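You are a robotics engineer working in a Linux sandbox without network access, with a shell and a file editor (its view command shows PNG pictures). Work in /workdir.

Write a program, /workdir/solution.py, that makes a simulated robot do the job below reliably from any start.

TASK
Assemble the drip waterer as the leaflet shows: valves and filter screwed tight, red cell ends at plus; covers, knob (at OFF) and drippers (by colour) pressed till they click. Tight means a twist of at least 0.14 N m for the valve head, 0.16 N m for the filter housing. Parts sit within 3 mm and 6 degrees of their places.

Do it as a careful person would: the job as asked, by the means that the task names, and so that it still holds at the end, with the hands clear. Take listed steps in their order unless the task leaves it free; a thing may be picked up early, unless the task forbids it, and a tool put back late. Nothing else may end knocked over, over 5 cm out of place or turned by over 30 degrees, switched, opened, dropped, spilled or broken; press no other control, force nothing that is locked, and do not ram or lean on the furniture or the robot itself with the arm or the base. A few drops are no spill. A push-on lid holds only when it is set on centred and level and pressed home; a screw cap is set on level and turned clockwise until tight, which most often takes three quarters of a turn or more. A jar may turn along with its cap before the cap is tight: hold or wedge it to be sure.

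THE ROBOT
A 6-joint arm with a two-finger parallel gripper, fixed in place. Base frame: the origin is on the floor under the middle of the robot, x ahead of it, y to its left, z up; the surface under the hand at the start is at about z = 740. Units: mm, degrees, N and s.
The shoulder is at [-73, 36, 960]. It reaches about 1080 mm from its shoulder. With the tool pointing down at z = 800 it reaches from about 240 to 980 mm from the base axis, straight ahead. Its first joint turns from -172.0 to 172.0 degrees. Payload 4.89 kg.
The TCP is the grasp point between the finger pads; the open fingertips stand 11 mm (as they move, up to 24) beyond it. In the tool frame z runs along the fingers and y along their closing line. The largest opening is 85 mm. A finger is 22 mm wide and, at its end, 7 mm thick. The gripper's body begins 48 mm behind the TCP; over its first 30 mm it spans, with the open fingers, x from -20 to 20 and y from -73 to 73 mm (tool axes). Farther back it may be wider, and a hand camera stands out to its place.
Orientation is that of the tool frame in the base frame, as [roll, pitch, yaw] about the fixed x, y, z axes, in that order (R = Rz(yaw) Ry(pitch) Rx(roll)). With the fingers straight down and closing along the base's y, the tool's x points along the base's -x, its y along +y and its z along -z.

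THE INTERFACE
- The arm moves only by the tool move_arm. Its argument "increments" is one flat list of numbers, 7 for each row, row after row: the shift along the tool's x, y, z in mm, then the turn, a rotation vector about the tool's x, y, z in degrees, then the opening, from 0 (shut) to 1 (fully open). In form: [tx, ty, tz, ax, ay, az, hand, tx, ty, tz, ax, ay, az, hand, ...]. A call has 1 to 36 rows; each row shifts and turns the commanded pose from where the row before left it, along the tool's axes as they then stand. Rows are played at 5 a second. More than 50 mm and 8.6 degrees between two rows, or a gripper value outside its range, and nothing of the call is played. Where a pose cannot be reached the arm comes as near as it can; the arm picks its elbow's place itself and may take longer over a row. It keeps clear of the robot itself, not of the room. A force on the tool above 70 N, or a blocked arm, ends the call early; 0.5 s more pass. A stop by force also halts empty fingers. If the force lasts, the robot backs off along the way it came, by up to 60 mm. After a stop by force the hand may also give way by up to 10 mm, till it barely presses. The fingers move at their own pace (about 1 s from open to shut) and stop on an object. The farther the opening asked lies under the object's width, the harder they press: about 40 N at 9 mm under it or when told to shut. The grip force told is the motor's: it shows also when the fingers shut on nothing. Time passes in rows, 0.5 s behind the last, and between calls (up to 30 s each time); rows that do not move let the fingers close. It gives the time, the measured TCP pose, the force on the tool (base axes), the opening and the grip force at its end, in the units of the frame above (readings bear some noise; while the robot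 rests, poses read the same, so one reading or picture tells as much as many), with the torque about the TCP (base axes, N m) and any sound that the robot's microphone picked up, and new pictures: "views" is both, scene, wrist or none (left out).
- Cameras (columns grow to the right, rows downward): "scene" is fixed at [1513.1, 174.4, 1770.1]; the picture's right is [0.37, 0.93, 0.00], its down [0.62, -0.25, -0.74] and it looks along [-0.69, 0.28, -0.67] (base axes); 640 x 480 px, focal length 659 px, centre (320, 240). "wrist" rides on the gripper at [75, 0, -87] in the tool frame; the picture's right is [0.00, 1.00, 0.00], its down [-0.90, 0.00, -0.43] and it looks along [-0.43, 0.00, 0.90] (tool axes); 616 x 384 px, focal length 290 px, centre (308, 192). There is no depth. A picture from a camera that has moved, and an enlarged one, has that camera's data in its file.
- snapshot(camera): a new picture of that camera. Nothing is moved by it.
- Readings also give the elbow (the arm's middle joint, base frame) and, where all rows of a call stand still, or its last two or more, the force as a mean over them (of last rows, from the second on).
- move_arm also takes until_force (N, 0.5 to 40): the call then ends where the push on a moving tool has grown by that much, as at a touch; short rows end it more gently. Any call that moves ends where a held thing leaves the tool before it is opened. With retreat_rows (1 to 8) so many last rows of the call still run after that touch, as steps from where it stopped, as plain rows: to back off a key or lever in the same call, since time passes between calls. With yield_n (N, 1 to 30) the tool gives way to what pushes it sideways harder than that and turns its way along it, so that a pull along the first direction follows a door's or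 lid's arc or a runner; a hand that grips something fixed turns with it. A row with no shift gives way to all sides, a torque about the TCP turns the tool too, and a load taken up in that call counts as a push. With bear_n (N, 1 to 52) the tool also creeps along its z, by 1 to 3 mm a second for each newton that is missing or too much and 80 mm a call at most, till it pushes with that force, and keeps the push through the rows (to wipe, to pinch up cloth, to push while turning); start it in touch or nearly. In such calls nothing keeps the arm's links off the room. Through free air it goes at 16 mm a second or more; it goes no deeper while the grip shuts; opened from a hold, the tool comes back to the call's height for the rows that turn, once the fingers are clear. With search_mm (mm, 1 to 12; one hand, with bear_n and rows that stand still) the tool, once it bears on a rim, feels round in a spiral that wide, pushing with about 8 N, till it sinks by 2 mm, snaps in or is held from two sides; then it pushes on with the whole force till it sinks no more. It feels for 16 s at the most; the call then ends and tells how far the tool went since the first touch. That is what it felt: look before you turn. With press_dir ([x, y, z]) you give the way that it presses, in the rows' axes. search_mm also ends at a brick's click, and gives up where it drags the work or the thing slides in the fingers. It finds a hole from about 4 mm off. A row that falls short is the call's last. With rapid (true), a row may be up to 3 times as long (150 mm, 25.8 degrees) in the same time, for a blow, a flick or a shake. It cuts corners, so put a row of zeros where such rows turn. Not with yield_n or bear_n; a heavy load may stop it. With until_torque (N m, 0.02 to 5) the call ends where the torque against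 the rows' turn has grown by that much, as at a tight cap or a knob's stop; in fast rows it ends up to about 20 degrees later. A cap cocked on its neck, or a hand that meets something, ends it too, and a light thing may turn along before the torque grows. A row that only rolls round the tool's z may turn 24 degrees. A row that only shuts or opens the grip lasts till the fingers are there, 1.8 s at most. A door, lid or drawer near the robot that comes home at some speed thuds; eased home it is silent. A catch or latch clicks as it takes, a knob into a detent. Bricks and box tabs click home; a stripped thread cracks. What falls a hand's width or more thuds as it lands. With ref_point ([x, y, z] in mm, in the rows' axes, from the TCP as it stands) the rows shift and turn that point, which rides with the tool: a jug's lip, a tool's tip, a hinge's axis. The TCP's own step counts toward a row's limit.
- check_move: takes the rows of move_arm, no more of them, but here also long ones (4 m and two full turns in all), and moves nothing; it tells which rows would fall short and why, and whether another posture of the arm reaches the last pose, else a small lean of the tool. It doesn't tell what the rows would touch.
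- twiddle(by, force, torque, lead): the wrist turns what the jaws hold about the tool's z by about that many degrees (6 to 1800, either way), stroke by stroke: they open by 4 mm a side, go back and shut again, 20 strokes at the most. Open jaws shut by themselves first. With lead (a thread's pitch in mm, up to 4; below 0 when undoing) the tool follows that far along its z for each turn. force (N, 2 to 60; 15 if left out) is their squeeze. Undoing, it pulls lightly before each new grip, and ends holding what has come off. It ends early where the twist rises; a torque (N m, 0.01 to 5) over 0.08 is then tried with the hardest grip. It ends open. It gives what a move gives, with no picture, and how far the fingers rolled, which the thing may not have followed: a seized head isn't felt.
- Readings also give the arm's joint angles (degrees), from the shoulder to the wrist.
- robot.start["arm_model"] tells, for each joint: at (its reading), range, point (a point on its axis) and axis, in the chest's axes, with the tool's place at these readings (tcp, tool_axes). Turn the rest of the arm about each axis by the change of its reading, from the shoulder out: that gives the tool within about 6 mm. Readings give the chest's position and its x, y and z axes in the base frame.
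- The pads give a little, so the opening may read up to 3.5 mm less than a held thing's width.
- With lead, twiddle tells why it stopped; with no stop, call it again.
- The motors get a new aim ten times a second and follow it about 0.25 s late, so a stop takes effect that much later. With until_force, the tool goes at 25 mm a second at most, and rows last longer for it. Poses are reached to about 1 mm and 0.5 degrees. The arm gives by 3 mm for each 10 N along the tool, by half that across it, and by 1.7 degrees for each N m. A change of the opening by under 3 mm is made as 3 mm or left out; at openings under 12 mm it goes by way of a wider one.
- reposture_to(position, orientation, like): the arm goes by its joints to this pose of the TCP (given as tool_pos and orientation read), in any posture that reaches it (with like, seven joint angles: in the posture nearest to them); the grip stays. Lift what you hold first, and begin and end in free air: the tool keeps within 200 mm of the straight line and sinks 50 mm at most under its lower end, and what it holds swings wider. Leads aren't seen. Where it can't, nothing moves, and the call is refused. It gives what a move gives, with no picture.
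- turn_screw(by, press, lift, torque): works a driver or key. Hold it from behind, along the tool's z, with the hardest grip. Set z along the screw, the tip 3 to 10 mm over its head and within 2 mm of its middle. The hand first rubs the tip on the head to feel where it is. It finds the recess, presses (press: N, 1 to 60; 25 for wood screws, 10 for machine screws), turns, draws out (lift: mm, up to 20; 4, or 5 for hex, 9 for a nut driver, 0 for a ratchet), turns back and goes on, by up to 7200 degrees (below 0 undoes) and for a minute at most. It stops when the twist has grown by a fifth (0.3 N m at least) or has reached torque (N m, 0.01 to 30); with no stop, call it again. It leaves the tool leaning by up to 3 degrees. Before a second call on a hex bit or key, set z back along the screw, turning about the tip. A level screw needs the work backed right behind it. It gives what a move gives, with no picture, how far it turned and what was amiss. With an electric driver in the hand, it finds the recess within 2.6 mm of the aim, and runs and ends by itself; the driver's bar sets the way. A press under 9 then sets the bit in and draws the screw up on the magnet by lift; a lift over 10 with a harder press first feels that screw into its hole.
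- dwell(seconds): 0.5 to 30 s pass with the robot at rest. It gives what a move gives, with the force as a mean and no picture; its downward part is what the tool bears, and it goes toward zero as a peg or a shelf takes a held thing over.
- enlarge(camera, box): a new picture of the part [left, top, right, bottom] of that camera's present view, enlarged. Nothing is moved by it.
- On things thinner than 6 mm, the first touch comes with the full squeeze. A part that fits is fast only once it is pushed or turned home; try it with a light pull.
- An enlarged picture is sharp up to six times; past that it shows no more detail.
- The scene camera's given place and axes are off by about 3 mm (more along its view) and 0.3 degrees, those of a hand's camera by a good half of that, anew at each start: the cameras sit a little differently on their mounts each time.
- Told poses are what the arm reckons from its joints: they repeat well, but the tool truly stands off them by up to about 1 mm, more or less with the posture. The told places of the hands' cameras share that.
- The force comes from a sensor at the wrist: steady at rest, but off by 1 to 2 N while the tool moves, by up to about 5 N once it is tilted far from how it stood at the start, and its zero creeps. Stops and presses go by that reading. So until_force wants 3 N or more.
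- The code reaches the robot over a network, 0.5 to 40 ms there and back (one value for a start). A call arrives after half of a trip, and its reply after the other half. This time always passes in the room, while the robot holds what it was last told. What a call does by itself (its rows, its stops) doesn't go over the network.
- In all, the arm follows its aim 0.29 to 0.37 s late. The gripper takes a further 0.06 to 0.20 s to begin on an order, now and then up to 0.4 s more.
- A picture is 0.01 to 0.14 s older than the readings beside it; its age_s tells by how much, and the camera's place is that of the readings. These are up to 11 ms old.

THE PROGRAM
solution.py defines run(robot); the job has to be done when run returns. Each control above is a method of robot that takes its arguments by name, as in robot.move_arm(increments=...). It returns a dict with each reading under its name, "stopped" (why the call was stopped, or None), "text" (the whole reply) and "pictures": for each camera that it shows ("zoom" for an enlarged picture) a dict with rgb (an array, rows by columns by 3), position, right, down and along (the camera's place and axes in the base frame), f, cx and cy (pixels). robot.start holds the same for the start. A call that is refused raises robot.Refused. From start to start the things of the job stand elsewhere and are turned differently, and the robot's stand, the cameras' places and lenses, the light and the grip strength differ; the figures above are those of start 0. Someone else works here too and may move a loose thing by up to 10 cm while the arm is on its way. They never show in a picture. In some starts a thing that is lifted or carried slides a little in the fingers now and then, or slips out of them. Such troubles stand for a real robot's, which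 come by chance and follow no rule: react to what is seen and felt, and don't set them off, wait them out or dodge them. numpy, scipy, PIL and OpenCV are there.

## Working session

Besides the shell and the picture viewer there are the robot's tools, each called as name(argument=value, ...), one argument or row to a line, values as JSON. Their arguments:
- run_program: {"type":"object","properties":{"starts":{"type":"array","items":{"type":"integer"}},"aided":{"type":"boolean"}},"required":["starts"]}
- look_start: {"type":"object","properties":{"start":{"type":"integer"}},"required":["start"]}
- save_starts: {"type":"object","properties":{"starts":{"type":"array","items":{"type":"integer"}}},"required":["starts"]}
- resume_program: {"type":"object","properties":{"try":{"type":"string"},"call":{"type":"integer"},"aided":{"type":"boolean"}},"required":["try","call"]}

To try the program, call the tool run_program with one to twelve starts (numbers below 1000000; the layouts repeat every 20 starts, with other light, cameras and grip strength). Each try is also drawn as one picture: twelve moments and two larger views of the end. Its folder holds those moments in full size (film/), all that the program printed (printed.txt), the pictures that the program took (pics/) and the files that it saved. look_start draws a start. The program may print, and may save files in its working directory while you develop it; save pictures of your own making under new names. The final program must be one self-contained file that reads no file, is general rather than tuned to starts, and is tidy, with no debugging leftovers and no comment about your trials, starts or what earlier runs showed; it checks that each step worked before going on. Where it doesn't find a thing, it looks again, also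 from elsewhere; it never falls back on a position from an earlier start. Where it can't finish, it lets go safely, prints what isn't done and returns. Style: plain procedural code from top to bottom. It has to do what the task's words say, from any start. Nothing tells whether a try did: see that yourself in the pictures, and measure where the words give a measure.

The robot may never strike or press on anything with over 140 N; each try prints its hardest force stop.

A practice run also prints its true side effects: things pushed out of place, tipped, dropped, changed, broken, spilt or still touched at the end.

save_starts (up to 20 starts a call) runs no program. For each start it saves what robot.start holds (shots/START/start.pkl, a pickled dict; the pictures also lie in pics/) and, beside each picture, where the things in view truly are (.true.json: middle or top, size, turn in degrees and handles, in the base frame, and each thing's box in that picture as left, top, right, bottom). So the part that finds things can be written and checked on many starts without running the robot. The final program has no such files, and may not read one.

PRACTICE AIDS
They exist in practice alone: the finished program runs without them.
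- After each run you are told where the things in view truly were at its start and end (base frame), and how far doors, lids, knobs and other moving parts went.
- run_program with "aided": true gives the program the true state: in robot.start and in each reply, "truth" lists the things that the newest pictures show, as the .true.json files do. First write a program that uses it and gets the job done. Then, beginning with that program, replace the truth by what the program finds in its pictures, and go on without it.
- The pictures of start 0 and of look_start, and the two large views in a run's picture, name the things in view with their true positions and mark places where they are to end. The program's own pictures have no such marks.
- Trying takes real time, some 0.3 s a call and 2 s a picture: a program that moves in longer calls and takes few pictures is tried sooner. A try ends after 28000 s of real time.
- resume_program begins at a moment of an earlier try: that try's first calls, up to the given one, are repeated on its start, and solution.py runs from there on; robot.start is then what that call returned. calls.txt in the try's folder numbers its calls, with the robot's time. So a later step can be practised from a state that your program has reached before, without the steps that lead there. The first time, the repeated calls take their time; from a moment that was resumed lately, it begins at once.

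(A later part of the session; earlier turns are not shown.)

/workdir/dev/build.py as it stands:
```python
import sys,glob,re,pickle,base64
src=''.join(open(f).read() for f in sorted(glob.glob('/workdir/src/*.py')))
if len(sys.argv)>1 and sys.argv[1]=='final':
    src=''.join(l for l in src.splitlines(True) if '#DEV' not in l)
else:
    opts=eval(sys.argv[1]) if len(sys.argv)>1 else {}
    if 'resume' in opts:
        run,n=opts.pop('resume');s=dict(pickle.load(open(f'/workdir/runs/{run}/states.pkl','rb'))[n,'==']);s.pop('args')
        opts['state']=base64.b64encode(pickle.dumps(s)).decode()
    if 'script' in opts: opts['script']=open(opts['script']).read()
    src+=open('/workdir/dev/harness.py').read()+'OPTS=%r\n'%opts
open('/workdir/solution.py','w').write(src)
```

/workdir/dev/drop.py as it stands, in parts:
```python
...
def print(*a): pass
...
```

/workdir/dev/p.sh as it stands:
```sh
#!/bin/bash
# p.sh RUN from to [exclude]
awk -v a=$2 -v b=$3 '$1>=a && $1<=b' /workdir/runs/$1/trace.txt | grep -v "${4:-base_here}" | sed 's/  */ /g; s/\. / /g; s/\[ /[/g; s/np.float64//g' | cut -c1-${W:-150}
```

run_program(
  starts=[100,101,102,103,104,105,106,107,108,109,110,111],
)

```text
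start 100: the program ran to its end; ended at 1116 s after 490 calls; force stops 0; side effects: none; picture: runs/028_start100/film.png
truly, at the start (base frame, mm): waterer base middle [598.0, 500.0, 764.0], turned 128.0 degrees; filter screen middle [781.0, 187.0, 764.0], turned 135.0 degrees; pump roller middle [443.0, 648.0, 751.0], turned 135.0 degrees; pump roller middle [408.0, 684.0, 751.0], turned 135.0 degrees; pump roller middle [373.0, 719.0, 751.0], turned 135.0 degrees; waterer cell middle [502.0, 743.0, 751.0], turned 135.0 degrees; waterer cell middle [467.0, 707.0, 751.0], turned 135.0 degrees; valve head middle [735.0, 325.0, 758.0], turned 135.0 degrees; dripper middle [827.0, 325.0, 755.0], turned 135.0 degrees; valve head middle [781.0, 279.0, 758.0], turned 135.0 degrees; dripper middle [824.0, 414.0, 755.0], turned 135.0 degrees; valve head middle [827.0, 233.0, 758.0], turned 135.0 degrees; dripper middle [873.0, 279.0, 755.0], turned 135.0 degrees; valve head middle [689.0, 279.0, 758.0], turned 135.0 degrees; dripper middle [781.0, 371.0, 755.0], turned 135.0 degrees; filter housing middle [735.0, 233.0, 768.0], turned 135.0 degrees
truly, at the end (base frame, mm): waterer base middle [596.0, 500.0, 764.0], turned 128.0 degrees; filter screen middle [622.0, 380.0, 790.0], turned 165.0 degrees; pump roller middle [565.0, 467.0, 780.0], turned -165.0 degrees; valve head middle [584.0, 542.0, 785.0], turned -172.0 degrees; dripper middle [721.0, 450.0, 783.0], turned 135.0 degrees; valve head middle [648.0, 460.0, 785.0], turned 144.0 degrees; dripper middle [689.0, 491.0, 783.0], turned 164.0 degrees; valve head middle [616.0, 501.0, 785.0], turned 68.0 degrees; dripper middle [657.0, 532.0, 783.0], turned -179.0 degrees; valve head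 middle [679.0, 418.0, 785.0], turned 5.0 degrees; dripper middle [625.0, 574.0, 783.0], turned -179.0 degrees; filter housing middle [622.0, 380.0, 795.0], turned 145.0 degrees; pump cover middle [568.0, 450.0, 789.0], turned 165.0 degrees; cell cover middle [501.0, 537.0, 782.0], turned 128.0 degrees; timer knob middle [568.0, 612.0, 778.0], turned 128.0 degrees; right waterer parts tray middle [400.0, 704.0, 746.0], turned 135.0 degrees
The waterer is assembled.

start 101: the program ran to its end; ended at 1223 s after 527 calls; force stops 0; side effects: none; picture: runs/028_start101/film.png
truly, at the start (base frame, mm): waterer base middle [552.0, 456.0, 764.0], turned 134.0 degrees; filter screen middle [746.0, 152.0, 764.0], turned 135.0 degrees; pump roller middle [408.0, 613.0, 751.0], turned 135.0 degrees; pump roller middle [373.0, 648.0, 751.0], turned 135.0 degrees; pump roller middle [337.0, 684.0, 751.0], turned 135.0 degrees; waterer cell middle [467.0, 707.0, 751.0], turned 135.0 degrees; waterer cell middle [431.0, 672.0, 751.0], turned 135.0 degrees; valve head middle [700.0, 290.0, 758.0], turned 135.0 degrees; dripper middle [792.0, 290.0, 755.0], turned 135.0 degrees; valve head middle [746.0, 244.0, 758.0], turned 135.0 degrees; dripper middle [788.0, 378.0, 755.0], turned 135.0 degrees; valve head middle [792.0, 198.0, 758.0], turned 135.0 degrees; dripper middle [838.0, 244.0, 755.0], turned 135.0 degrees; valve head middle [654.0, 244.0, 758.0], turned 135.0 degrees; dripper middle [746.0, 336.0, 755.0], turned 135.0 degrees; filter housing middle [700.0, 198.0, 768.0], turned 135.0 degrees
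truly, at the end (base frame, mm): waterer base middle [551.0, 456.0, 764.0], turned 134.0 degrees; filter screen middle [590.0, 340.0, 790.0], turned -180.0 degrees; pump roller middle [516.0, 391.0, 780.0], turned -154.0 degrees; pump roller middle [545.0, 399.0, 780.0], turned -163.0 degrees; pump roller middle [524.0, 420.0, 780.0], turned -164.0 degrees; valve head middle [570.0, 460.0, 785.0], turned -156.0 degrees; dripper middle [680.0, 421.0, 783.0], turned 135.0 degrees; valve head middle [534.0, 497.0, 785.0], turned 143.0 degrees; dripper middle [644.0, 458.0, 783.0], turned 90.0 degrees; valve head middle [606.0, 422.0, 785.0], turned -157.0 degrees; dripper middle [607.0, 496.0, 783.0], turned -165.0 degrees; valve head middle [643.0, 385.0, 785.0], turned -67.0 degrees; dripper middle [571.0, 533.0, 783.0], turned -165.0 degrees; filter housing middle [590.0, 340.0, 795.0], turned 113.0 degrees; pump cover middle [528.0, 404.0, 789.0], turned 135.0 degrees; cell cover middle [452.0, 482.0, 782.0], turned 134.0 degrees
The waterer is assembled.

start 102: the program ran to its end; ended at 1248 s after 531 calls; force stops 0; side effects: none; picture: runs/028_start102/film.png
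truly, at the start (base frame, mm): waterer base middle [544.0, 517.0, 764.0], turned 140.0 degrees; filter screen middle [727.0, 199.0, 764.0], turned 139.0 degrees; pump roller middle [373.0, 648.0, 751.0], turned 135.0 degrees; pump roller middle [337.0, 684.0, 751.0], turned 135.0 degrees; pump roller middle [302.0, 719.0, 751.0], turned 135.0 degrees; waterer cell middle [409.0, 853.0, 747.0], turned 119.0 degrees; waterer cell middle [396.0, 707.0, 751.0], turned 135.0 degrees; valve head middle [671.0, 333.0, 758.0], turned 139.0 degrees; dripper middle [763.0, 339.0, 755.0], turned 139.0 degrees; valve head middle [720.0, 290.0, 758.0], turned 139.0 degrees; dripper middle [753.0, 427.0, 755.0], turned 139.0 degrees; valve head middle [769.0, 248.0, 758.0], turned 139.0 degrees; dripper middle [812.0, 297.0, 755.0], turned 139.0 degrees; valve head middle [629.0, 284.0, 758.0], turned 139.0 degrees; dripper middle [714.0, 382.0, 755.0], turned 139.0 degrees; filter housing middle [678.0, 241.0, 768.0], turned 139.0 degrees
truly, at the end (base frame, mm): waterer base middle [543.0, 515.0, 764.0], turned 139.0 degrees; filter screen middle [591.0, 403.0, 790.0], turned -177.0 degrees; pump roller middle [542.0, 457.0, 780.0], turned -154.0 degrees; pump roller middle [519.0, 477.0, 780.0], turned -164.0 degrees; pump roller middle [514.0, 448.0, 780.0], turned 179.0 degrees; valve head middle [601.0, 486.0, 785.0], turned -153.0 degrees; dripper middle [674.0, 491.0, 783.0], turned 139.0 degrees; valve head middle [640.0, 452.0, 785.0], turned 91.0 degrees; dripper middle [635.0, 525.0, 783.0], turned -176.0 degrees; valve head middle [523.0, 554.0, 785.0], turned -153.0 degrees; dripper middle [596.0, 559.0, 783.0], turned -161.0 degrees; valve head middle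 [562.0, 520.0, 785.0], turned -151.0 degrees; dripper middle [557.0, 593.0, 783.0], turned -159.0 degrees; filter housing middle [591.0, 403.0, 795.0], turned 164.0 degrees; pump cover middle [525.0, 461.0, 789.0], turned 135.0 degrees; cell cover middle [442.0, 533.0, 782.0], turned 139.0 degrees
The waterer is assembled.

start 103: the program ran to its end; ended at 1195 s after 532 calls; force stops 0; side effects: none; picture: runs/028_start103/film.png
truly, at the start (base frame, mm): waterer base middle [508.0, 549.0, 764.0], turned 134.0 degrees; filter screen middle [675.0, 223.0, 764.0], turned 135.0 degrees; pump roller middle [337.0, 684.0, 751.0], turned 135.0 degrees; pump roller middle [302.0, 719.0, 751.0], turned 135.0 degrees; pump roller middle [267.0, 754.0, 751.0], turned 135.0 degrees; waterer cell middle [396.0, 778.0, 751.0], turned 135.0 degrees; waterer cell middle [361.0, 743.0, 751.0], turned 135.0 degrees; valve head middle [629.0, 361.0, 758.0], turned 135.0 degrees; dripper middle [721.0, 361.0, 755.0], turned 135.0 degrees; valve head middle [675.0, 315.0, 758.0], turned 135.0 degrees; dripper middle [718.0, 449.0, 755.0], turned 135.0 degrees; valve head middle [721.0, 269.0, 758.0], turned 135.0 degrees; dripper middle [767.0, 315.0, 755.0], turned 135.0 degrees; valve head middle [583.0, 315.0, 758.0], turned 135.0 degrees; dripper middle [675.0, 407.0, 755.0], turned 135.0 degrees; filter housing middle [629.0, 269.0, 768.0], turned 135.0 degrees
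truly, at the end (base frame, mm): waterer base middle [507.0, 548.0, 764.0], turned 134.0 degrees; filter screen middle [545.0, 432.0, 790.0], turned 60.0 degrees; pump roller middle [481.0, 513.0, 780.0], turned -151.0 degrees; pump roller middle [501.0, 491.0, 780.0], turned 155.0 degrees; valve head middle [527.0, 551.0, 785.0], turned -158.0 degrees; dripper middle [636.0, 512.0, 783.0], turned 135.0 degrees; valve head middle [491.0, 589.0, 785.0], turned 143.0 degrees; dripper middle [600.0, 550.0, 783.0], turned -180.0 degrees; valve head middle [563.0, 514.0, 785.0], turned 83.0 degrees; dripper middle [564.0, 587.0, 783.0], turned -165.0 degrees; valve head middle [598.0, 476.0, 785.0], turned 8.0 degrees; dripper middle [528.0, 625.0, 783.0], turned -165.0 degrees; filter housing middle [545.0, 432.0, 795.0], turned 145.0 degrees; pump cover middle [484.0, 496.0, 789.0], turned 165.0 degrees; cell cover middle [408.0, 575.0, 782.0], turned 134.0 degrees; timer knob middle [468.0, 657.0, 778.0], turned 134.0 degrees
filter screen: it is no longer where it was seen
The waterer is assembled.

start 104: the program ran to its end; ended at 1259 s after 550 calls; force stops 0; side effects: none; picture: runs/028_start104/film.png
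truly, at the start (base frame, mm): waterer base middle [521.0, 496.0, 764.0], turned 145.0 degrees; filter screen middle [711.0, 187.0, 764.0], turned 135.0 degrees; pump roller middle [373.0, 648.0, 751.0], turned 135.0 degrees; pump roller middle [337.0, 684.0, 751.0], turned 135.0 degrees; pump roller middle [302.0, 719.0, 751.0], turned 135.0 degrees; waterer cell middle [431.0, 743.0, 751.0], turned 135.0 degrees; waterer cell middle [396.0, 707.0, 751.0], turned 135.0 degrees; valve head middle [665.0, 325.0, 758.0], turned 135.0 degrees; dripper middle [757.0, 325.0, 755.0], turned 135.0 degrees; valve head middle [711.0, 279.0, 758.0], turned 135.0 degrees; dripper middle [753.0, 414.0, 755.0], turned 135.0 degrees; valve head middle [757.0, 233.0, 758.0], turned 135.0 degrees; dripper middle [803.0, 279.0, 755.0], turned 135.0 degrees; valve head middle [619.0, 279.0, 758.0], turned 135.0 degrees; dripper middle [711.0, 371.0, 755.0], turned 135.0 degrees; filter housing middle [665.0, 233.0, 768.0], turned 135.0 degrees
truly, at the end (base frame, mm): waterer base middle [520.0, 495.0, 764.0], turned 145.0 degrees; filter screen middle [579.0, 388.0, 790.0], turned 106.0 degrees; pump roller middle [525.0, 437.0, 780.0], turned -148.0 degrees; pump roller middle [500.0, 454.0, 780.0], turned -165.0 degrees; valve head middle [538.0, 502.0, 785.0], turned -170.0 degrees; dripper middle [653.0, 484.0, 783.0], turned 135.0 degrees; valve head middle [623.0, 441.0, 785.0], turned 140.0 degrees; dripper middle [611.0, 514.0, 783.0], turned 106.0 degrees; valve head middle [496.0, 532.0, 785.0], turned 99.0 degrees; dripper middle [568.0, 544.0, 783.0], turned -150.0 degrees; valve head middle [581.0, 472.0, 785.0], turned 24.0 degrees; dripper middle [526.0,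 574.0, 783.0], turned -150.0 degrees; filter housing middle [579.0, 388.0, 795.0], turned 157.0 degrees; pump cover middle [507.0, 439.0, 789.0], turned 135.0 degrees; cell cover middle [418.0, 503.0, 782.0], turned -35.0 degrees; timer knob middle [460.0, 594.0, 778.0], turned 144.0 degrees
valve head: it is no longer where it was seen
The waterer is assembled.

start 105: the program ran to its end; ended at 1306 s after 568 calls; force stops 0; side effects: none; picture: runs/028_start105/film.png
truly, at the start (base frame, mm): waterer base middle [461.0, 423.0, 764.0], turned 137.0 degrees; filter screen middle [640.0, 117.0, 764.0], turned 135.0 degrees; pump roller middle [302.0, 578.0, 751.0], turned 135.0 degrees; pump roller middle [267.0, 613.0, 751.0], turned 135.0 degrees; pump roller middle [231.0, 648.0, 751.0], turned 135.0 degrees; waterer cell middle [346.0, 753.0, 747.0], turned -57.0 degrees; waterer cell middle [325.0, 636.0, 751.0], turned 135.0 degrees; valve head middle [594.0, 255.0, 758.0], turned 135.0 degrees; dripper middle [686.0, 255.0, 755.0], turned 135.0 degrees; valve head middle [640.0, 209.0, 758.0], turned 135.0 degrees; dripper middle [682.0, 343.0, 755.0], turned 135.0 degrees; valve head middle [686.0, 163.0, 758.0], turned 135.0 degrees; dripper middle [732.0, 209.0, 755.0], turned 135.0 degrees; valve head middle [548.0, 209.0, 758.0], turned 135.0 degrees; dripper middle [640.0, 301.0, 755.0], turned 135.0 degrees; filter housing middle [594.0, 163.0, 768.0], turned 135.0 degrees
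truly, at the end (base frame, mm): waterer base middle [459.0, 422.0, 764.0], turned 137.0 degrees; filter screen middle [504.0, 308.0, 790.0], turned 180.0 degrees; pump roller middle [428.0, 356.0, 780.0], turned -151.0 degrees; pump roller middle [456.0, 364.0, 780.0], turned -156.0 degrees; pump roller middle [435.0, 384.0, 780.0], turned 164.0 degrees; valve head middle [478.0, 426.0, 785.0], turned -155.0 degrees; dripper middle [590.0, 393.0, 783.0], turned 134.0 degrees; valve head middle [440.0, 461.0, 785.0], turned 144.0 degrees; dripper middle [552.0, 428.0, 783.0], turned 179.0 degrees; valve head middle [516.0, 390.0, 785.0], turned 85.0 degrees; dripper middle [514.0, 464.0, 783.0], turned 134.0 degrees; valve head middle [554.0, 355.0, 785.0], turned -110.0 degrees; dripper middle [476.0, 499.0, 783.0], turned -165.0 degrees; filter housing middle [504.0, 308.0, 795.0], turned -11.0 degrees; pump cover middle [439.0, 368.0, 789.0], turned 165.0 degrees; cell cover middle [359.0, 443.0, 782.0], turned 137.0 degrees
cell: the fingers met something
green dripper: it is no longer where it was seen
The waterer is assembled.

start 106: the program ran to its end; ended at 1166 s after 534 calls; force stops 3, the hardest at 78 N; side effects: none; picture: runs/028_start106/film.png
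truly, at the start (base frame, mm): waterer base middle [591.0, 355.0, 764.0], turned 142.0 degrees; filter screen middle [781.0, 46.0, 764.0], turned 135.0 degrees; pump roller middle [443.0, 507.0, 751.0], turned 135.0 degrees; pump roller middle [408.0, 542.0, 751.0], turned 135.0 degrees; pump roller middle [373.0, 578.0, 751.0], turned 135.0 degrees; waterer cell middle [502.0, 601.0, 751.0], turned 135.0 degrees; waterer cell middle [467.0, 566.0, 751.0], turned 135.0 degrees; valve head middle [735.0, 184.0, 758.0], turned 135.0 degrees; dripper middle [827.0, 184.0, 755.0], turned 135.0 degrees; valve head middle [781.0, 138.0, 758.0], turned 135.0 degrees; dripper middle [824.0, 272.0, 755.0], turned 135.0 degrees; valve head middle [827.0, 92.0, 758.0], turned 135.0 degrees; dripper middle [873.0, 138.0, 755.0], turned 135.0 degrees; valve head middle [689.0, 138.0, 758.0], turned 135.0 degrees; dripper middle [781.0, 230.0, 755.0], turned 135.0 degrees; filter housing middle [735.0, 92.0, 768.0], turned 135.0 degrees
truly, at the end (base frame, mm): waterer base middle [589.0, 353.0, 764.0], turned 142.0 degrees; filter screen middle [643.0, 243.0, 790.0], turned 90.0 degrees; pump roller middle [591.0, 295.0, 780.0], turned -155.0 degrees; pump roller middle [568.0, 313.0, 780.0], turned -164.0 degrees; valve head middle [649.0, 326.0, 785.0], turned 34.0 degrees; dripper middle [722.0, 335.0, 783.0], turned 130.0 degrees; valve head middle [690.0, 294.0, 785.0], turned 144.0 degrees; dripper middle [681.0, 367.0, 783.0], turned 106.0 degrees; valve head middle [567.0, 390.0, 785.0], turned 44.0 degrees; dripper middle [640.0, 399.0, 783.0], turned -164.0 degrees; valve head middle [608.0, 358.0, 785.0], turned -52.0 degrees; dripper middle [599.0, 431.0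, 783.0], turned -164.0 degrees; filter housing middle [643.0, 243.0, 795.0], turned 144.0 degrees; pump cover middle [574.0, 297.0, 789.0], turned 166.0 degrees; cell cover middle [487.0, 365.0, 782.0], turned 142.0 degrees; timer knob middle [535.0, 454.0, 778.0], turned 141.0 degrees
The waterer is assembled.

start 107: the program ran to its end; ended at 1160 s after 533 calls; force stops 0; side effects: none; picture: runs/028_start107/film.png
truly, at the start (base frame, mm): waterer base middle [599.0, 490.0, 764.0], turned 133.0 degrees; filter screen middle [781.0, 187.0, 764.0], turned 135.0 degrees; pump roller middle [443.0, 648.0, 751.0], turned 135.0 degrees; pump roller middle [408.0, 684.0, 751.0], turned 135.0 degrees; pump roller middle [373.0, 719.0, 751.0], turned 135.0 degrees; waterer cell middle [515.0, 817.0, 747.0], turned 45.0 degrees; waterer cell middle [467.0, 707.0, 751.0], turned 135.0 degrees; valve head middle [735.0, 325.0, 758.0], turned 135.0 degrees; dripper middle [827.0, 325.0, 755.0], turned 135.0 degrees; valve head middle [781.0, 279.0, 758.0], turned 135.0 degrees; dripper middle [824.0, 414.0, 755.0], turned 135.0 degrees; valve head middle [827.0, 233.0, 758.0], turned 135.0 degrees; dripper middle [873.0, 279.0, 755.0], turned 135.0 degrees; valve head middle [689.0, 279.0, 758.0], turned 135.0 degrees; dripper middle [781.0, 371.0, 755.0], turned 135.0 degrees; filter housing middle [735.0, 233.0, 768.0], turned 135.0 degrees
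truly, at the end (base frame, mm): waterer base middle [597.0, 490.0, 764.0], turned 133.0 degrees; filter screen middle [634.0, 373.0, 790.0], turned 90.0 degrees; pump roller middle [570.0, 454.0, 780.0], turned -151.0 degrees; pump roller middle [562.0, 426.0, 780.0], turned -164.0 degrees; pump roller middle [591.0, 432.0, 780.0], turned -160.0 degrees; valve head middle [617.0, 493.0, 785.0], turned -157.0 degrees; dripper middle [726.0, 452.0, 783.0], turned 135.0 degrees; valve head middle [581.0, 531.0, 785.0], turned 144.0 degrees; dripper middle [690.0, 490.0, 783.0], turned 165.0 degrees; valve head middle [652.0, 455.0, 785.0], turned 67.0 degrees; dripper middle [655.0, 528.0, 783.0], turned -165.0 degrees; valve head middle [688.0, 417.0, 785.0], turned -158.0 degrees; dripper middle [619.0, 566.0, 783.0], turned -165.0 degrees; filter housing middle [634.0, 373.0, 795.0], turned 158.0 degrees; pump cover middle [574.0, 437.0, 789.0], turned 135.0 degrees; cell cover middle [499.0, 518.0, 782.0], turned 133.0 degrees
The waterer is assembled.

start 108: the program ran to its end; ended at 1138 s after 508 calls; force stops 0; side effects: none; picture: runs/028_start108/film.png
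truly, at the start (base frame, mm): waterer base middle [460.0, 413.0, 764.0], turned 139.0 degrees; filter screen middle [640.0, 117.0, 764.0], turned 135.0 degrees; pump roller middle [302.0, 578.0, 751.0], turned 135.0 degrees; pump roller middle [267.0, 613.0, 751.0], turned 135.0 degrees; pump roller middle [231.0, 648.0, 751.0], turned 135.0 degrees; waterer cell middle [361.0, 672.0, 751.0], turned 135.0 degrees; waterer cell middle [325.0, 636.0, 751.0], turned 135.0 degrees; valve head middle [594.0, 255.0, 758.0], turned 135.0 degrees; dripper middle [686.0, 255.0, 755.0], turned 135.0 degrees; valve head middle [640.0, 209.0, 758.0], turned 135.0 degrees; dripper middle [682.0, 343.0, 755.0], turned 135.0 degrees; valve head middle [686.0, 163.0, 758.0], turned 135.0 degrees; dripper middle [732.0, 209.0, 755.0], turned 135.0 degrees; valve head middle [548.0, 209.0, 758.0], turned 135.0 degrees; dripper middle [640.0, 301.0, 755.0], turned 135.0 degrees; filter housing middle [594.0, 163.0, 768.0], turned 135.0 degrees
truly, at the end (base frame, mm): waterer base middle [459.0, 412.0, 764.0], turned 139.0 degrees; filter screen middle [507.0, 299.0, 790.0], turned 105.0 degrees; pump roller middle [457.0, 354.0, 780.0], turned -153.0 degrees; pump roller middle [435.0, 374.0, 780.0], turned -163.0 degrees; valve head middle [439.0, 451.0, 785.0], turned -156.0 degrees; dripper middle [590.0, 387.0, 783.0], turned 135.0 degrees; valve head middle [517.0, 382.0, 785.0], turned 143.0 degrees; dripper middle [551.0, 421.0, 783.0], turned 180.0 degrees; valve head middle [478.0, 417.0, 785.0], turned 84.0 degrees; dripper middle [512.0, 456.0, 783.0], turned -165.0 degrees; valve head middle [556.0, 348.0, 785.0], turned 5.0 degrees; dripper middle [473.0, 490.0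, 783.0], turned -165.0 degrees; filter housing middle [507.0, 299.0, 795.0], turned 171.0 degrees; pump cover middle [441.0, 358.0, 789.0], turned 165.0 degrees; cell cover middle [358.0, 430.0, 782.0], turned 139.0 degrees; timer knob middle [410.0, 516.0, 778.0], turned 138.0 degrees
The waterer is assembled.

start 109: the program ran to its end; ended at 1174 s after 524 calls; force stops 0; side effects: none; picture: runs/028_start109/film.png
truly, at the start (base frame, mm): waterer base middle [552.0, 404.0, 764.0], turned 136.0 degrees; filter screen middle [753.0, 84.0, 764.0], turned 135.0 degrees; pump roller middle [408.0, 542.0, 751.0], turned 135.0 degrees; pump roller middle [373.0, 578.0, 751.0], turned 135.0 degrees; pump roller middle [337.0, 613.0, 751.0], turned 135.0 degrees; waterer cell middle [467.0, 636.0, 751.0], turned 135.0 degrees; waterer cell middle [431.0, 601.0, 751.0], turned 135.0 degrees; valve head middle [706.0, 222.0, 758.0], turned 135.0 degrees; dripper middle [798.0, 223.0, 755.0], turned 135.0 degrees; valve head middle [753.0, 176.0, 758.0], turned 135.0 degrees; dripper middle [794.0, 311.0, 755.0], turned 135.0 degrees; valve head middle [799.0, 131.0, 758.0], turned 135.0 degrees; dripper middle [845.0, 177.0, 755.0], turned 135.0 degrees; valve head middle [661.0, 176.0, 758.0], turned 135.0 degrees; dripper middle [752.0, 268.0, 755.0], turned 135.0 degrees; filter housing middle [707.0, 130.0, 768.0], turned 135.0 degrees
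truly, at the end (base frame, mm): waterer base middle [551.0, 403.0, 764.0], turned 136.0 degrees; filter screen middle [593.0, 289.0, 790.0], turned 91.0 degrees; pump roller middle [518.0, 338.0, 780.0], turned -151.0 degrees; pump roller middle [547.0, 346.0, 780.0], turned -157.0 degrees; pump roller middle [526.0, 366.0, 780.0], turned -164.0 degrees; valve head middle [533.0, 444.0, 785.0], turned -156.0 degrees; dripper middle [681.0, 372.0, 783.0], turned 135.0 degrees; valve head middle [570.0, 407.0, 785.0], turned 144.0 degrees; dripper middle [644.0, 408.0, 783.0], turned -179.0 degrees; valve head middle [644.0, 334.0, 785.0], turned 80.0 degrees; dripper middle [607.0, 444.0, 783.0], turned -164.0 degrees; valve head middle [607.0, 371.0, 785.0], turned -156.0 degrees; dripper middle [570.0, 481.0, 783.0], turned -164.0 degrees; filter housing middle [593.0, 289.0, 795.0], turned 172.0 degrees; pump cover middle [530.0, 350.0, 789.0], turned 165.0 degrees; cell cover middle [451.0, 427.0, 782.0], turned 135.0 degrees
The waterer is assembled.

start 110: the program ran to its end; ended at 1134 s after 518 calls; force stops 0; side effects: none; picture: runs/028_start110/film.png
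truly, at the start (base frame, mm): waterer base middle [540.0, 364.0, 764.0], turned 136.0 degrees; filter screen middle [711.0, 46.0, 764.0], turned 135.0 degrees; pump roller middle [372.0, 507.0, 751.0], turned 135.0 degrees; pump roller middle [337.0, 542.0, 751.0], turned 135.0 degrees; pump roller middle [302.0, 578.0, 751.0], turned 135.0 degrees; waterer cell middle [448.0, 692.0, 747.0], turned -49.0 degrees; waterer cell middle [396.0, 566.0, 751.0], turned 135.0 degrees; valve head middle [665.0, 184.0, 758.0], turned 135.0 degrees; dripper middle [757.0, 184.0, 755.0], turned 135.0 degrees; valve head middle [711.0, 138.0, 758.0], turned 135.0 degrees; dripper middle [753.0, 273.0, 755.0], turned 135.0 degrees; valve head middle [757.0, 92.0, 758.0], turned 135.0 degrees; dripper middle [803.0, 138.0, 755.0], turned 135.0 degrees; valve head middle [619.0, 138.0, 758.0], turned 135.0 degrees; dripper middle [711.0, 230.0, 755.0], turned 135.0 degrees; filter housing middle [665.0, 92.0, 768.0], turned 135.0 degrees
truly, at the end (base frame, mm): waterer base middle [540.0, 364.0, 764.0], turned 136.0 degrees; filter screen middle [582.0, 249.0, 790.0], turned 180.0 degrees; pump roller middle [535.0, 306.0, 780.0], turned -157.0 degrees; pump roller middle [507.0, 299.0, 780.0], turned -164.0 degrees; pump roller middle [514.0, 327.0, 780.0], turned -164.0 degrees; valve head middle [559.0, 368.0, 785.0], turned -157.0 degrees; dripper middle [670.0, 332.0, 783.0], turned 135.0 degrees; valve head middle [522.0, 404.0, 785.0], turned 140.0 degrees; dripper middle [633.0, 368.0, 783.0], turned 180.0 degrees; valve head middle [596.0, 331.0, 785.0], turned -160.0 degrees; dripper middle [595.0, 405.0, 783.0], turned -165.0 degrees; valve head middle [633.0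, 295.0, 785.0], turned -58.0 degrees; dripper middle [558.0, 441.0, 783.0], turned -165.0 degrees; filter housing middle [582.0, 249.0, 795.0], turned 135.0 degrees; pump cover middle [519.0, 311.0, 789.0], turned 130.0 degrees; cell cover middle [440.0, 387.0, 782.0], turned 136.0 degrees
pump cover: it is no longer where it was seen
The waterer is assembled.

start 111: the program ran to its end; ended at 1278 s after 540 calls; force stops 0; side effects: none; picture: runs/028_start111/film.png
truly, at the start (base frame, mm): waterer base middle [521.0, 503.0, 764.0], turned 139.0 degrees; filter screen middle [711.0, 187.0, 764.0], turned 135.0 degrees; pump roller middle [373.0, 648.0, 751.0], turned 135.0 degrees; pump roller middle [337.0, 684.0, 751.0], turned 135.0 degrees; pump roller middle [302.0, 719.0, 751.0], turned 135.0 degrees; waterer cell middle [431.0, 743.0, 751.0], turned 135.0 degrees; waterer cell middle [396.0, 707.0, 751.0], turned 135.0 degrees; valve head middle [665.0, 325.0, 758.0], turned 135.0 degrees; dripper middle [757.0, 325.0, 755.0], turned 135.0 degrees; valve head middle [711.0, 279.0, 758.0], turned 135.0 degrees; dripper middle [753.0, 414.0, 755.0], turned 135.0 degrees; valve head middle [757.0, 233.0, 758.0], turned 135.0 degrees; dripper middle [803.0, 279.0, 755.0], turned 135.0 degrees; valve head middle [619.0, 279.0, 758.0], turned 135.0 degrees; dripper middle [711.0, 371.0, 755.0], turned 135.0 degrees; filter housing middle [665.0, 233.0, 768.0], turned 135.0 degrees
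truly, at the end (base frame, mm): waterer base middle [519.0, 503.0, 764.0], turned 139.0 degrees; filter screen middle [567.0, 390.0, 790.0], turned 105.0 degrees; pump roller middle [495.0, 464.0, 780.0], turned -154.0 degrees; pump roller middle [518.0, 445.0, 780.0], turned -176.0 degrees; pump roller middle [490.0, 436.0, 780.0], turned -22.0 degrees; valve head middle [538.0, 507.0, 785.0], turned -179.0 degrees; dripper middle [651.0, 478.0, 783.0], turned 135.0 degrees; valve head middle [499.0, 542.0, 785.0], turned 145.0 degrees; dripper middle [612.0, 512.0, 783.0], turned 180.0 degrees; valve head middle [577.0, 473.0, 785.0], turned 85.0 degrees; dripper middle [573.0, 546.0, 783.0], turned -164.0 degrees; valve head middle [616.0, 439.0, 785.0], turned -156.0 degrees; dripper middle [533.0, 581.0, 783.0], turned -165.0 degrees; filter housing middle [567.0, 390.0, 795.0], turned 162.0 degrees; pump cover middle [501.0, 448.0, 789.0], turned 135.0 degrees; cell cover middle [418.0, 521.0, 782.0], turned 139.0 degrees
pump roller: it left the fingers
The waterer is assembled.
```

```bash
cd /workdir; md5sum solution.py; ls runs/028_start106 runs/028_start106/film; head -5 runs/028_start106/calls.txt | cut -c1-300; grep -n -i "force\b\|stop" runs/028_start106/calls.txt | grep -v "until_force" | cut -c1-260 | head -40
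```

```text
d379c9e6483ca2c90ab3a4d834ac3d0b  solution.py
runs/028_start106:
calls.txt
film
film.png
pics
printed.txt
solution.py

runs/028_start106/film:
00_0s.png
01_26s.png
02_45s.png
03_76s.png
04_108s.png
05_287s.png
06_408s.png
07_536s.png
08_695s.png
09_855s.png
10_1010s.png
11_1166s.png
1 1.0 s move_arm
2 3.1 s move_arm
3 4.9 s move_arm
4 4.9 s snapshot
5 8.5 s move_arm
```

View /workdir/runs/028_start106/film.png

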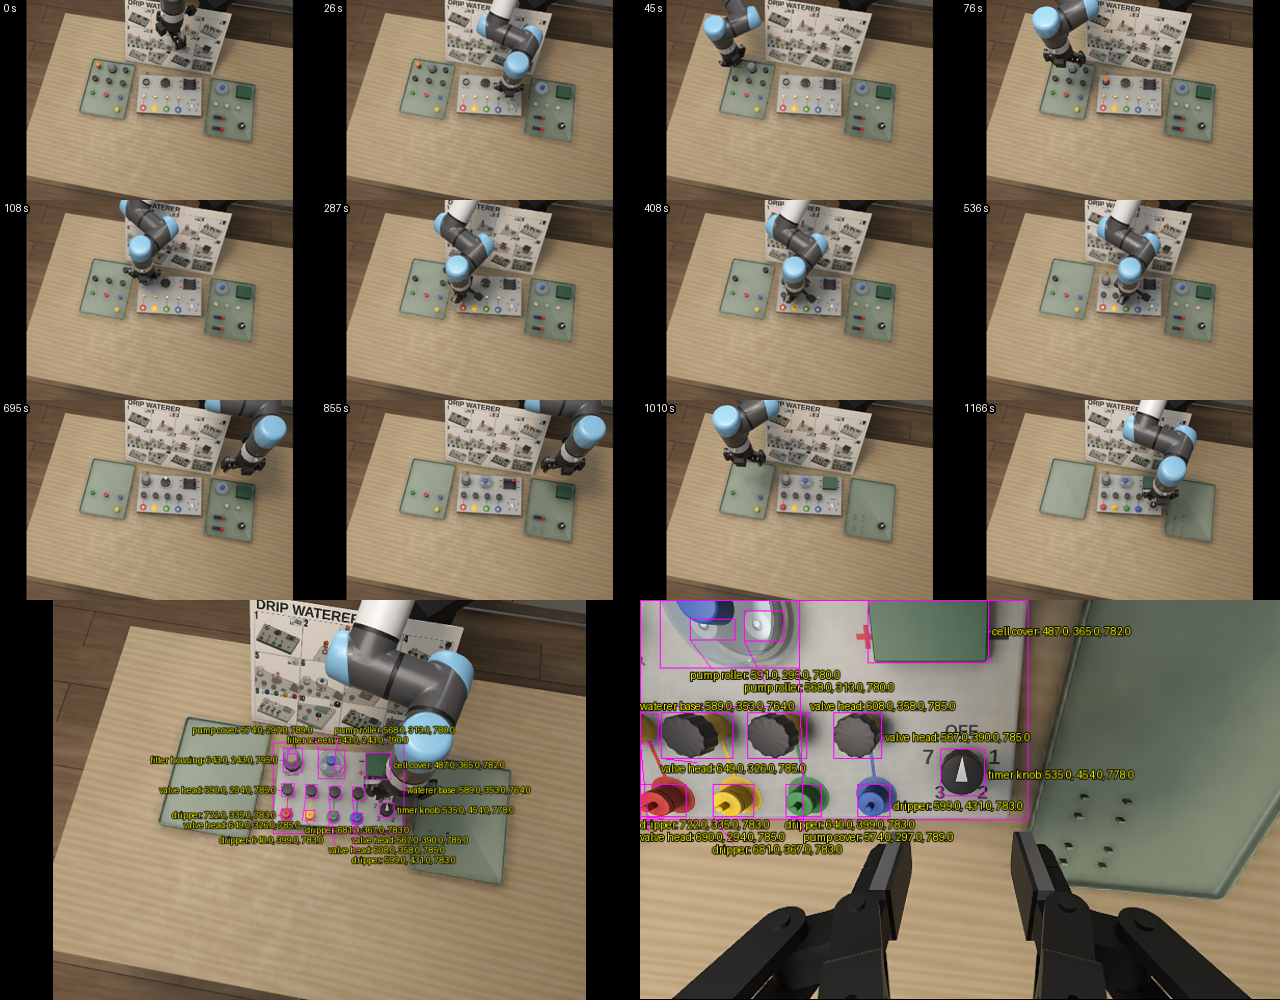

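```bash
cd /workdir && awk '{ $1="";$2="";$3=""; print}' runs/028_start106/calls.txt | sort | uniq -c; cat runs/028_start106/printed.txt; ls runs/028_start106/pics | head -8; cat dev/harness.py; grep -h "top press" runs/027_*/trace.txt | awk '{print $4,$6}' | sort | uniq -c; grep -h "top press" runs/02[3-6]_*/trace.txt | awk '{print $4,$6}' | sort | uniq -c
```

```text
     75    enlarge
    375    move_arm
     77    snapshot
      7    twiddle
The waterer is assembled.
000_scene.json
000_scene.png
000_wrist.json
000_wrist.png
004_wrist.json
004_wrist.png
007_wrist.json
007_wrist.png


# ---- development harness
import pickle, base64
DEV = {}
def trace(*a):
    np.set_printoptions(precision=2, suppress=True, linewidth=200)
    f=lambda x: round(float(x),2) if isinstance(x,(float,np.floating)) else (np.array(x) if isinstance(x,list) else x)
    DEV.setdefault('log',[]).append(' '.join(str(x) for x in [DEV.get('n',0),*[f(x) for x in a]]).replace('\n',' / '))
    if DEV.get('echo'): print(DEV['log'][-1])
    b=DEV.get('bot')
    if b is not None and hasattr(b,'base') and not a[0].startswith(' '):
        DEV.setdefault('S',{})[DEV.get('n',0),a[0]]=dict(base=b.base,leaflet=b.leaflet,lens_error=b.lens_error,gains=b.gains,mount=b.mount,shoulder=b.shoulder,aim=b.aim,opening=b.opening,width=b.width,held=b.load.held if b.load else None,name=b.load.part.name if b.load else None,lens=(b.lens.focal,b.lens.centre,b.lens.size),k=len(b.fitted),args=a[1:])
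def dev_mark(bot,name): trace('==',name,bot.reply.get('clock'))
def dev_steps(bot,steps):
    DEV['bot']=bot;k=0
    if 'state' in DEV:
        s=DEV['s']=pickle.loads(base64.b64decode(DEV['state']));k=s['k']
        bot.fitted=[(p.model,seat) for p,seat in steps[:k]]
    return [steps[i] for i in DEV.get('only',range(k,len(steps)))]
_survey=survey
def survey(bot):
    if 's' not in DEV: return _survey(bot)
    s=DEV['s']
    for a in ('base','lens_error','gains','mount','shoulder','opening','leaflet'): setattr(bot,a,s[a])
    bot.lens=Record(focal=s['lens'][0],centre=s['lens'][1],size=s['lens'][2]);bot.calibrated=True
class Rec:
    def __init__(s,r):
        s.r=r;s.start=r.start;s.Refused=r.Refused;s.log=[]
        if 'state' in DEV:
            s.start=dict(r.start);s.start['pictures']=dict(wrist=r.snapshot(camera='wrist')['pictures']['wrist']);s.start.setdefault('arm_model',dict(point=[[0,0,0]]))
    def __getattr__(s,n):
        def f(**k):
            r=getattr(s.r,n)(**k);q=dict(r)
            DEV['n']=DEV.get('n',0)+1
            q['pictures']={c:{a:b for a,b in p.items() if a!='rgb'} for c,p in r.get('pictures',{}).items()}
            s.log.append((n,k,q))
            if 'heard' in r and r['heard']!='snap' or r['stopped'] and 'as much as was asked' not in r['stopped'] and 'torque asked' not in r['stopped'] and 'it sank' not in r['stopped']:
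                trace('  >>',r.get('clock'),r.get('width'),r.get('heard'),(r['stopped'] or '')[:120])
            return r
        return f
_run=run
def run(robot):
    DEV.clear();DEV.update(OPTS);R=Rec(robot)
    try:
        if 'script' in DEV: exec(DEV['script'],globals())
        _run(R)
    finally:
        pickle.dump((R.start,R.log,OPTS),open('rec.pkl','wb'));open('trace.txt','w').write('\n'.join(DEV.get('log',[]))+'\n');pickle.dump(DEV.get('S',{}),open('states.pkl','wb'))
     38 25 False
      8 25 True
     14 40 True
     54 25 False
      8 25 True
     12 40 True
```

```bash
cd /workdir && python3 dev/build.py && tail -1 solution.py
```

```text
OPTS={}
```

run_program(
  starts=[106],
  aided=true,
)

```text
start 106: the program ran to its end; ended at 1163 s after 541 calls; force stops 0; side effects: none; picture: runs/029_start106/film.png
truly, at the start (base frame, mm): waterer base middle [591.0, 355.0, 764.0], turned 142.0 degrees; filter screen middle [781.0, 46.0, 764.0], turned 135.0 degrees; pump roller middle [443.0, 507.0, 751.0], turned 135.0 degrees; pump roller middle [408.0, 542.0, 751.0], turned 135.0 degrees; pump roller middle [373.0, 578.0, 751.0], turned 135.0 degrees; waterer cell middle [502.0, 601.0, 751.0], turned 135.0 degrees; waterer cell middle [467.0, 566.0, 751.0], turned 135.0 degrees; valve head middle [735.0, 184.0, 758.0], turned 135.0 degrees; dripper middle [827.0, 184.0, 755.0], turned 135.0 degrees; valve head middle [781.0, 138.0, 758.0], turned 135.0 degrees; dripper middle [824.0, 272.0, 755.0], turned 135.0 degrees; valve head middle [827.0, 92.0, 758.0], turned 135.0 degrees; dripper middle [873.0, 138.0, 755.0], turned 135.0 degrees; valve head middle [689.0, 138.0, 758.0], turned 135.0 degrees; dripper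 middle [781.0, 230.0, 755.0], turned 135.0 degrees; filter housing middle [735.0, 92.0, 768.0], turned 135.0 degrees
truly, at the end (base frame, mm): waterer base middle [591.0, 354.0, 764.0], turned 141.0 degrees; filter screen middle [644.0, 244.0, 790.0], turned 176.0 degrees; pump roller middle [592.0, 296.0, 780.0], turned -151.0 degrees; pump roller middle [568.0, 314.0, 780.0], turned -163.0 degrees; pump roller middle [564.0, 285.0, 780.0], turned -164.0 degrees; valve head middle [650.0, 327.0, 785.0], turned -160.0 degrees; dripper middle [723.0, 335.0, 783.0], turned 132.0 degrees; valve head middle [691.0, 294.0, 785.0], turned 145.0 degrees; dripper middle [682.0, 367.0, 783.0], turned 179.0 degrees; valve head middle [569.0, 392.0, 785.0], turned -145.0 degrees; dripper middle [642.0, 400.0, 783.0], turned -164.0 degrees; valve head middle [609.0, 359.0, 785.0], turned -71.0 degrees; dripper middle [601.0, 432.0, 783.0], turned -164.0 degrees; filter housing middle [644.0, 244.0, 795.0], turned 146.0 degrees; pump cover middle [575.0, 298.0, 789.0], turned 165.0 degrees; cell cover middle [489.0, 367.0, 782.0], turned 141.0 degrees
filter screen: it is no longer where it was seen
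The waterer is assembled.
```

```bash
cd /workdir && python3 - <<'EOF'
import re
for run in ('028_start106',):
    L=[l.split() for l in open(f'runs/{run}/calls.txt')]
    t0=0;out=[]
    for l in L:
        t=float(l[1]);k=l[3][0]
        out.append(f"{k}{t-t0:.1f}" if k in 'mt' else ('\n%s:'%l[0] if k=='s' else '')+k.upper())
        t0=t
    s=' '.join(out)
    print(s)
EOF
```

```text
m1.0 m2.1 m1.8 
4:S m3.6 
6:S m3.4 
8:S m3.6 
10:S m3.6 
12:S m2.0 m1.2 m3.3 m0.8 m3.6 m3.2 
19:S 
20:S m2.0 E m4.7 E m0.8 m2.2 m1.4 m1.0 m4.0 
30:S E m0.9 m2.0 m2.7 m2.8 m0.7 m1.2 m1.2 m0.8 m1.4 m0.8 m2.1 m3.2 m0.8 m2.2 
46:S E m1.6 m2.2 
50:S 
51:S m2.1 E m3.4 E m0.8 m0.8 m0.8 m2.6 m1.2 m1.0 m3.4 
63:S E m0.8 m1.8 m1.9 m11.8 t76.0 m1.2 m1.8 
72:S E m1.4 m4.4 
76:S 
77:S m2.1 E m3.5 E m0.8 m0.8 m2.0 m1.4 m1.0 m3.6 
88:S E m0.9 m0.8 m0.8 m0.8 m2.1 t73.1 m1.0 m1.6 
98:S E m1.6 m4.4 
102:S 
103:S m2.1 E m5.1 E m0.8 m0.8 m1.8 m1.4 m1.0 m4.0 
114:S E m0.9 m0.8 m0.8 m2.3 t64.9 t25.8 m1.0 m1.6 
124:S E m1.4 m4.6 
128:S 
129:S m1.8 E m4.4 E m0.9 m0.7 m2.0 m1.4 m1.0 m5.8 m2.4 m0.8 m1.2 m1.2 m1.4 m3.8 E m1.4 E m5.1 E m0.9 m1.8 m1.2 m0.9 m2.9 
156:S E m0.9 m2.4 t73.1 m0.9 m1.6 
163:S E m1.4 m4.4 
167:S 
168:S m2.2 E m5.4 E m0.8 m1.8 m1.4 m1.0 m5.2 
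178:S E m0.9 m0.8 m2.2 t64.9 t24.7 m1.0 m1.6 
187:S E m1.6 m3.8 
191:S 
192:S m2.3 E m5.7 E m0.9 m1.5 m1.4 m1.0 m4.2 
202:S E m0.9 m0.8 m3.3 m0.8 m1.2 m1.0 m1.8 
211:S E m1.6 m3.0 
215:S 
216:S m2.3 E m5.6 E m0.8 m1.6 m1.4 m1.0 m4.6 
226:S E m0.8 m3.4 m0.8 m1.2 m1.0 m1.8 
234:S E m1.6 m3.0 
238:S 
239:S m2.6 E m5.8 E m0.8 m0.8 m1.6 m1.2 m1.0 m4.8 
250:S E m0.9 m3.4 m0.8 m1.2 m1.0 m1.8 
258:S E m1.6 m2.8 
262:S 
263:S m2.2 E m4.7 E m0.8 m1.8 m1.4 m1.0 m4.2 
273:S E m0.9 m3.7 m2.1 m2.8 m0.8 m1.0 m1.0 m0.8 m1.6 m0.7 m2.0 m3.3 m0.8 m2.2 
289:S E m1.6 m3.0 
293:S 
294:S m7.9 E m5.8 E m0.8 m1.8 m1.2 m1.0 m4.0 
304:S E m0.9 m2.3 m3.1 m2.7 m0.8 m1.4 m1.0 m3.6 m1.1 m0.8 m2.2 m2.8 m0.8 m2.2 
320:S E m1.6 m2.4 
324:S 
325:S m7.9 E m5.8 E m0.9 m0.8 m0.7 m0.8 m0.8 m1.8 m1.4 m1.0 m7.0 
339:S E m0.9 m2.3 m2.8 m2.6 m0.8 m1.0 m1.0 m3.6 m1.2 m0.8 m2.1 m3.0 m0.8 m2.2 
355:S E m1.6 m2.4 
359:S 
360:S m5.8 E m5.5 E m0.8 m2.2 m1.4 m1.0 m4.2 
370:S E m0.9 m0.7 m0.8 m0.8 m0.8 m2.2 m5.1 m1.8 m2.8 m0.8 m1.2 m1.0 m1.8 
385:S E m1.2 m3.6 
389:S 
390:S m2.1 E m4.6 E m0.9 m0.8 m2.1 m1.2 m1.0 m3.8 
401:S E m0.8 m1.8 m2.9 m1.9 m3.0 m0.8 m1.0 m1.2 m0.8 m1.2 m0.8 m1.9 m3.5 m5.0 m0.8 m2.2 
419:S E m1.8 m2.5 
423:S 
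424:S m2.3 E m5.4 E m0.8 m2.2 m1.4 m1.0 m3.4 
434:S E m0.9 m0.8 m0.8 m0.8 m0.8 m1.6 m2.9 m0.8 m1.0 m1.2 m1.8 
447:S E m1.6 m2.6 
451:S 
452:S m2.3 E m6.2 E m0.8 m2.2 m1.2 m1.0 m4.8 
462:S E m0.9 m2.5 m2.1 m3.2 m0.8 m1.0 m1.2 m1.8 
472:S E m1.6 m3.0 
476:S 
477:S m2.2 E m6.2 E m0.8 m2.2 m1.4 m1.0 m4.4 
487:S E m0.8 m2.6 m2.0 m0.8 m1.2 m1.2 m2.0 
496:S E m1.6 m2.8 
500:S 
501:S m6.7 E m7.3 E m0.9 m1.7 m1.4 m1.0 m4.0 
511:S E m1.0 m1.7 m2.4 m1.8 m1.6 m0.8 m1.9 m0.9 m1.8 m1.4 m0.8 m0.8 m0.8 m0.8 m0.8 m2.0 m2.9 m0.8 m2.2 
532:S E m1.0
```

```bash
cd /workdir && cat > solution.py <<'EOF'
def run(robot):
    s = robot.start
    print(s["clock"], s["stopped"], s["tool_pos"], s["contact_force"], s["width"], s.get("heard"))
    raise SystemError("probe only")
EOF
```

```text
(no output)
```

resume_program(
  try="028_start106",
  call=517,
)

```text
start 106: the program crashed; ended at 1146 s after 0 calls; force stops 3, the hardest at 78 N; side effects: drip base is still touched; drip dial is still touched; picture: runs/030_start106/film.png
truly, at the start (base frame, mm): waterer base middle [591.0, 355.0, 764.0], turned 142.0 degrees; filter screen middle [781.0, 46.0, 764.0], turned 135.0 degrees; pump roller middle [443.0, 507.0, 751.0], turned 135.0 degrees; pump roller middle [408.0, 542.0, 751.0], turned 135.0 degrees; pump roller middle [373.0, 578.0, 751.0], turned 135.0 degrees; waterer cell middle [502.0, 601.0, 751.0], turned 135.0 degrees; waterer cell middle [467.0, 566.0, 751.0], turned 135.0 degrees; valve head middle [735.0, 184.0, 758.0], turned 135.0 degrees; dripper middle [827.0, 184.0, 755.0], turned 135.0 degrees; valve head middle [781.0, 138.0, 758.0], turned 135.0 degrees; dripper middle [824.0, 272.0, 755.0], turned 135.0 degrees; valve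 head middle [827.0, 92.0, 758.0], turned 135.0 degrees; dripper middle [873.0, 138.0, 755.0], turned 135.0 degrees; valve head middle [689.0, 138.0, 758.0], turned 135.0 degrees; dripper middle [781.0, 230.0, 755.0], turned 135.0 degrees; filter housing middle [735.0, 92.0, 768.0], turned 135.0 degrees
truly, at the end (base frame, mm): waterer base middle [589.0, 352.0, 764.0], turned 142.0 degrees; filter screen middle [643.0, 243.0, 790.0], turned 90.0 degrees; pump roller middle [568.0, 313.0, 780.0], turned -164.0 degrees; valve head middle [649.0, 326.0, 785.0], turned 34.0 degrees; dripper middle [722.0, 335.0, 783.0], turned 130.0 degrees; valve head middle [690.0, 294.0, 785.0], turned 144.0 degrees; dripper middle [681.0, 367.0, 783.0], turned 106.0 degrees; valve head middle [567.0, 390.0, 785.0], turned 44.0 degrees; dripper middle [640.0, 399.0, 783.0], turned -164.0 degrees; valve head middle [608.0, 358.0, 785.0], turned -52.0 degrees; dripper middle [599.0, 431.0, 783.0], turned -164.0 degrees; filter housing middle [643.0, 243.0, 795.0], turned 144.0 degrees; pump cover middle [574.0, 297.0, 789.0], turned 166.0 degrees; cell cover middle [487.0, 365.0, 782.0], turned 142.0 degrees; timer knob middle [534.0, 455.0, 780.0], turned 141.0 degrees; right waterer parts tray middle [400.0, 562.0, 746.0], turned 135.0 degrees
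1146.3 stopped in row 6: the force on the tool passed its limit at 78 N (the readings are from after the stop); the commanded pose is now the measured one [533.6, 455.0, 794.2] [0.1, 2.3, 0.8] 29.7 None
Traceback (most recent call last):
  File "solution.py", line 4, in run
    raise SystemError("probe only")
SystemError: probe only
```

```bash
cd /workdir; cat solution.py; sed -n 510,534p runs/028_start106/calls.txt | tr '\n' ';'; ls runs/030_start106 runs/030_start106/film; dev/p.sh 029_start106 505 545
```

```text
def run(robot):
    s = robot.start
    print(s["clock"], s["stopped"], s["tool_pos"], s["contact_force"], s["width"], s.get("heard"))
    raise SystemError("probe only")
510 1137.7 s move_arm;511 1137.7 s snapshot;512 1137.8 s enlarge;513 1138.8 s move_arm;514 1140.5 s move_arm;515 1142.9 s move_arm;516 1144.7 s move_arm;517 1146.3 s move_arm;518 1147.1 s move_arm;519 1149.0 s move_arm;520 1149.9 s move_arm;521 1151.7 s move_arm;522 1153.1 s move_arm;523 1153.9 s move_arm;524 1154.7 s move_arm;525 1155.5 s move_arm;526 1156.3 s move_arm;527 1157.1 s move_arm;528 1159.1 s move_arm;529 1162.0 s move_arm;530 1162.8 s move_arm;531 1165.0 s move_arm;532 1165.0 s snapshot;533 1165.0 s enlarge;534 1166.0 s move_arm;runs/030_start106:
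calls.txt
film
film.png
printed.txt
solution.py

runs/030_start106/film:
00_0s.png
01_26s.png
02_45s.png
03_69s.png
04_92s.png
05_195s.png
06_382s.png
07_460s.png
08_666s.png
09_826s.png
10_968s.png
11_1146s.png
505 touch 9.4 [-0.16 0.09 9.4 ] False
506 felt 2.3 [-0.03 -0.83 2.31] False it sank and bears again, or is h
507 press 12 799.8 False
508 press 22 798.8 True
514 seated [-0.02 0.05 0.48 0 ] [0.99] [1.]
514 == knob 1118.4
518 candidates [324 -119 -22 0.75 0.94] [145 87 7 0.37 0.52] [-8 53 7 0.34 0.53] [22 -24 7 0.31 0.38] [109 68 7 0.19 0.48] [134 80 7 0.2 0.41]
520 recognise [324.36 -117.34 -26.01] [0.92] 0.86
520 plan 920 True 15 0 (False, 0) 7.5 0.07
522 closer [324.47 -117.58 -26.7 ] [0.88 0.88]
525 grip 29.7 [-0.04 0.69 0.66] 1248.9
529 in hand [0.11 -0.2 -0.08 0.09 0.49] [0.84] [-0.36 0 28 ]
532 touch 1.88 [-0.14 0.08 1.88] False
533 press 12 799.1 False
534 press 22 797.7 True
540 seated [0.01 -0.05 0.13 0.07] [0.92] [0.91]
```

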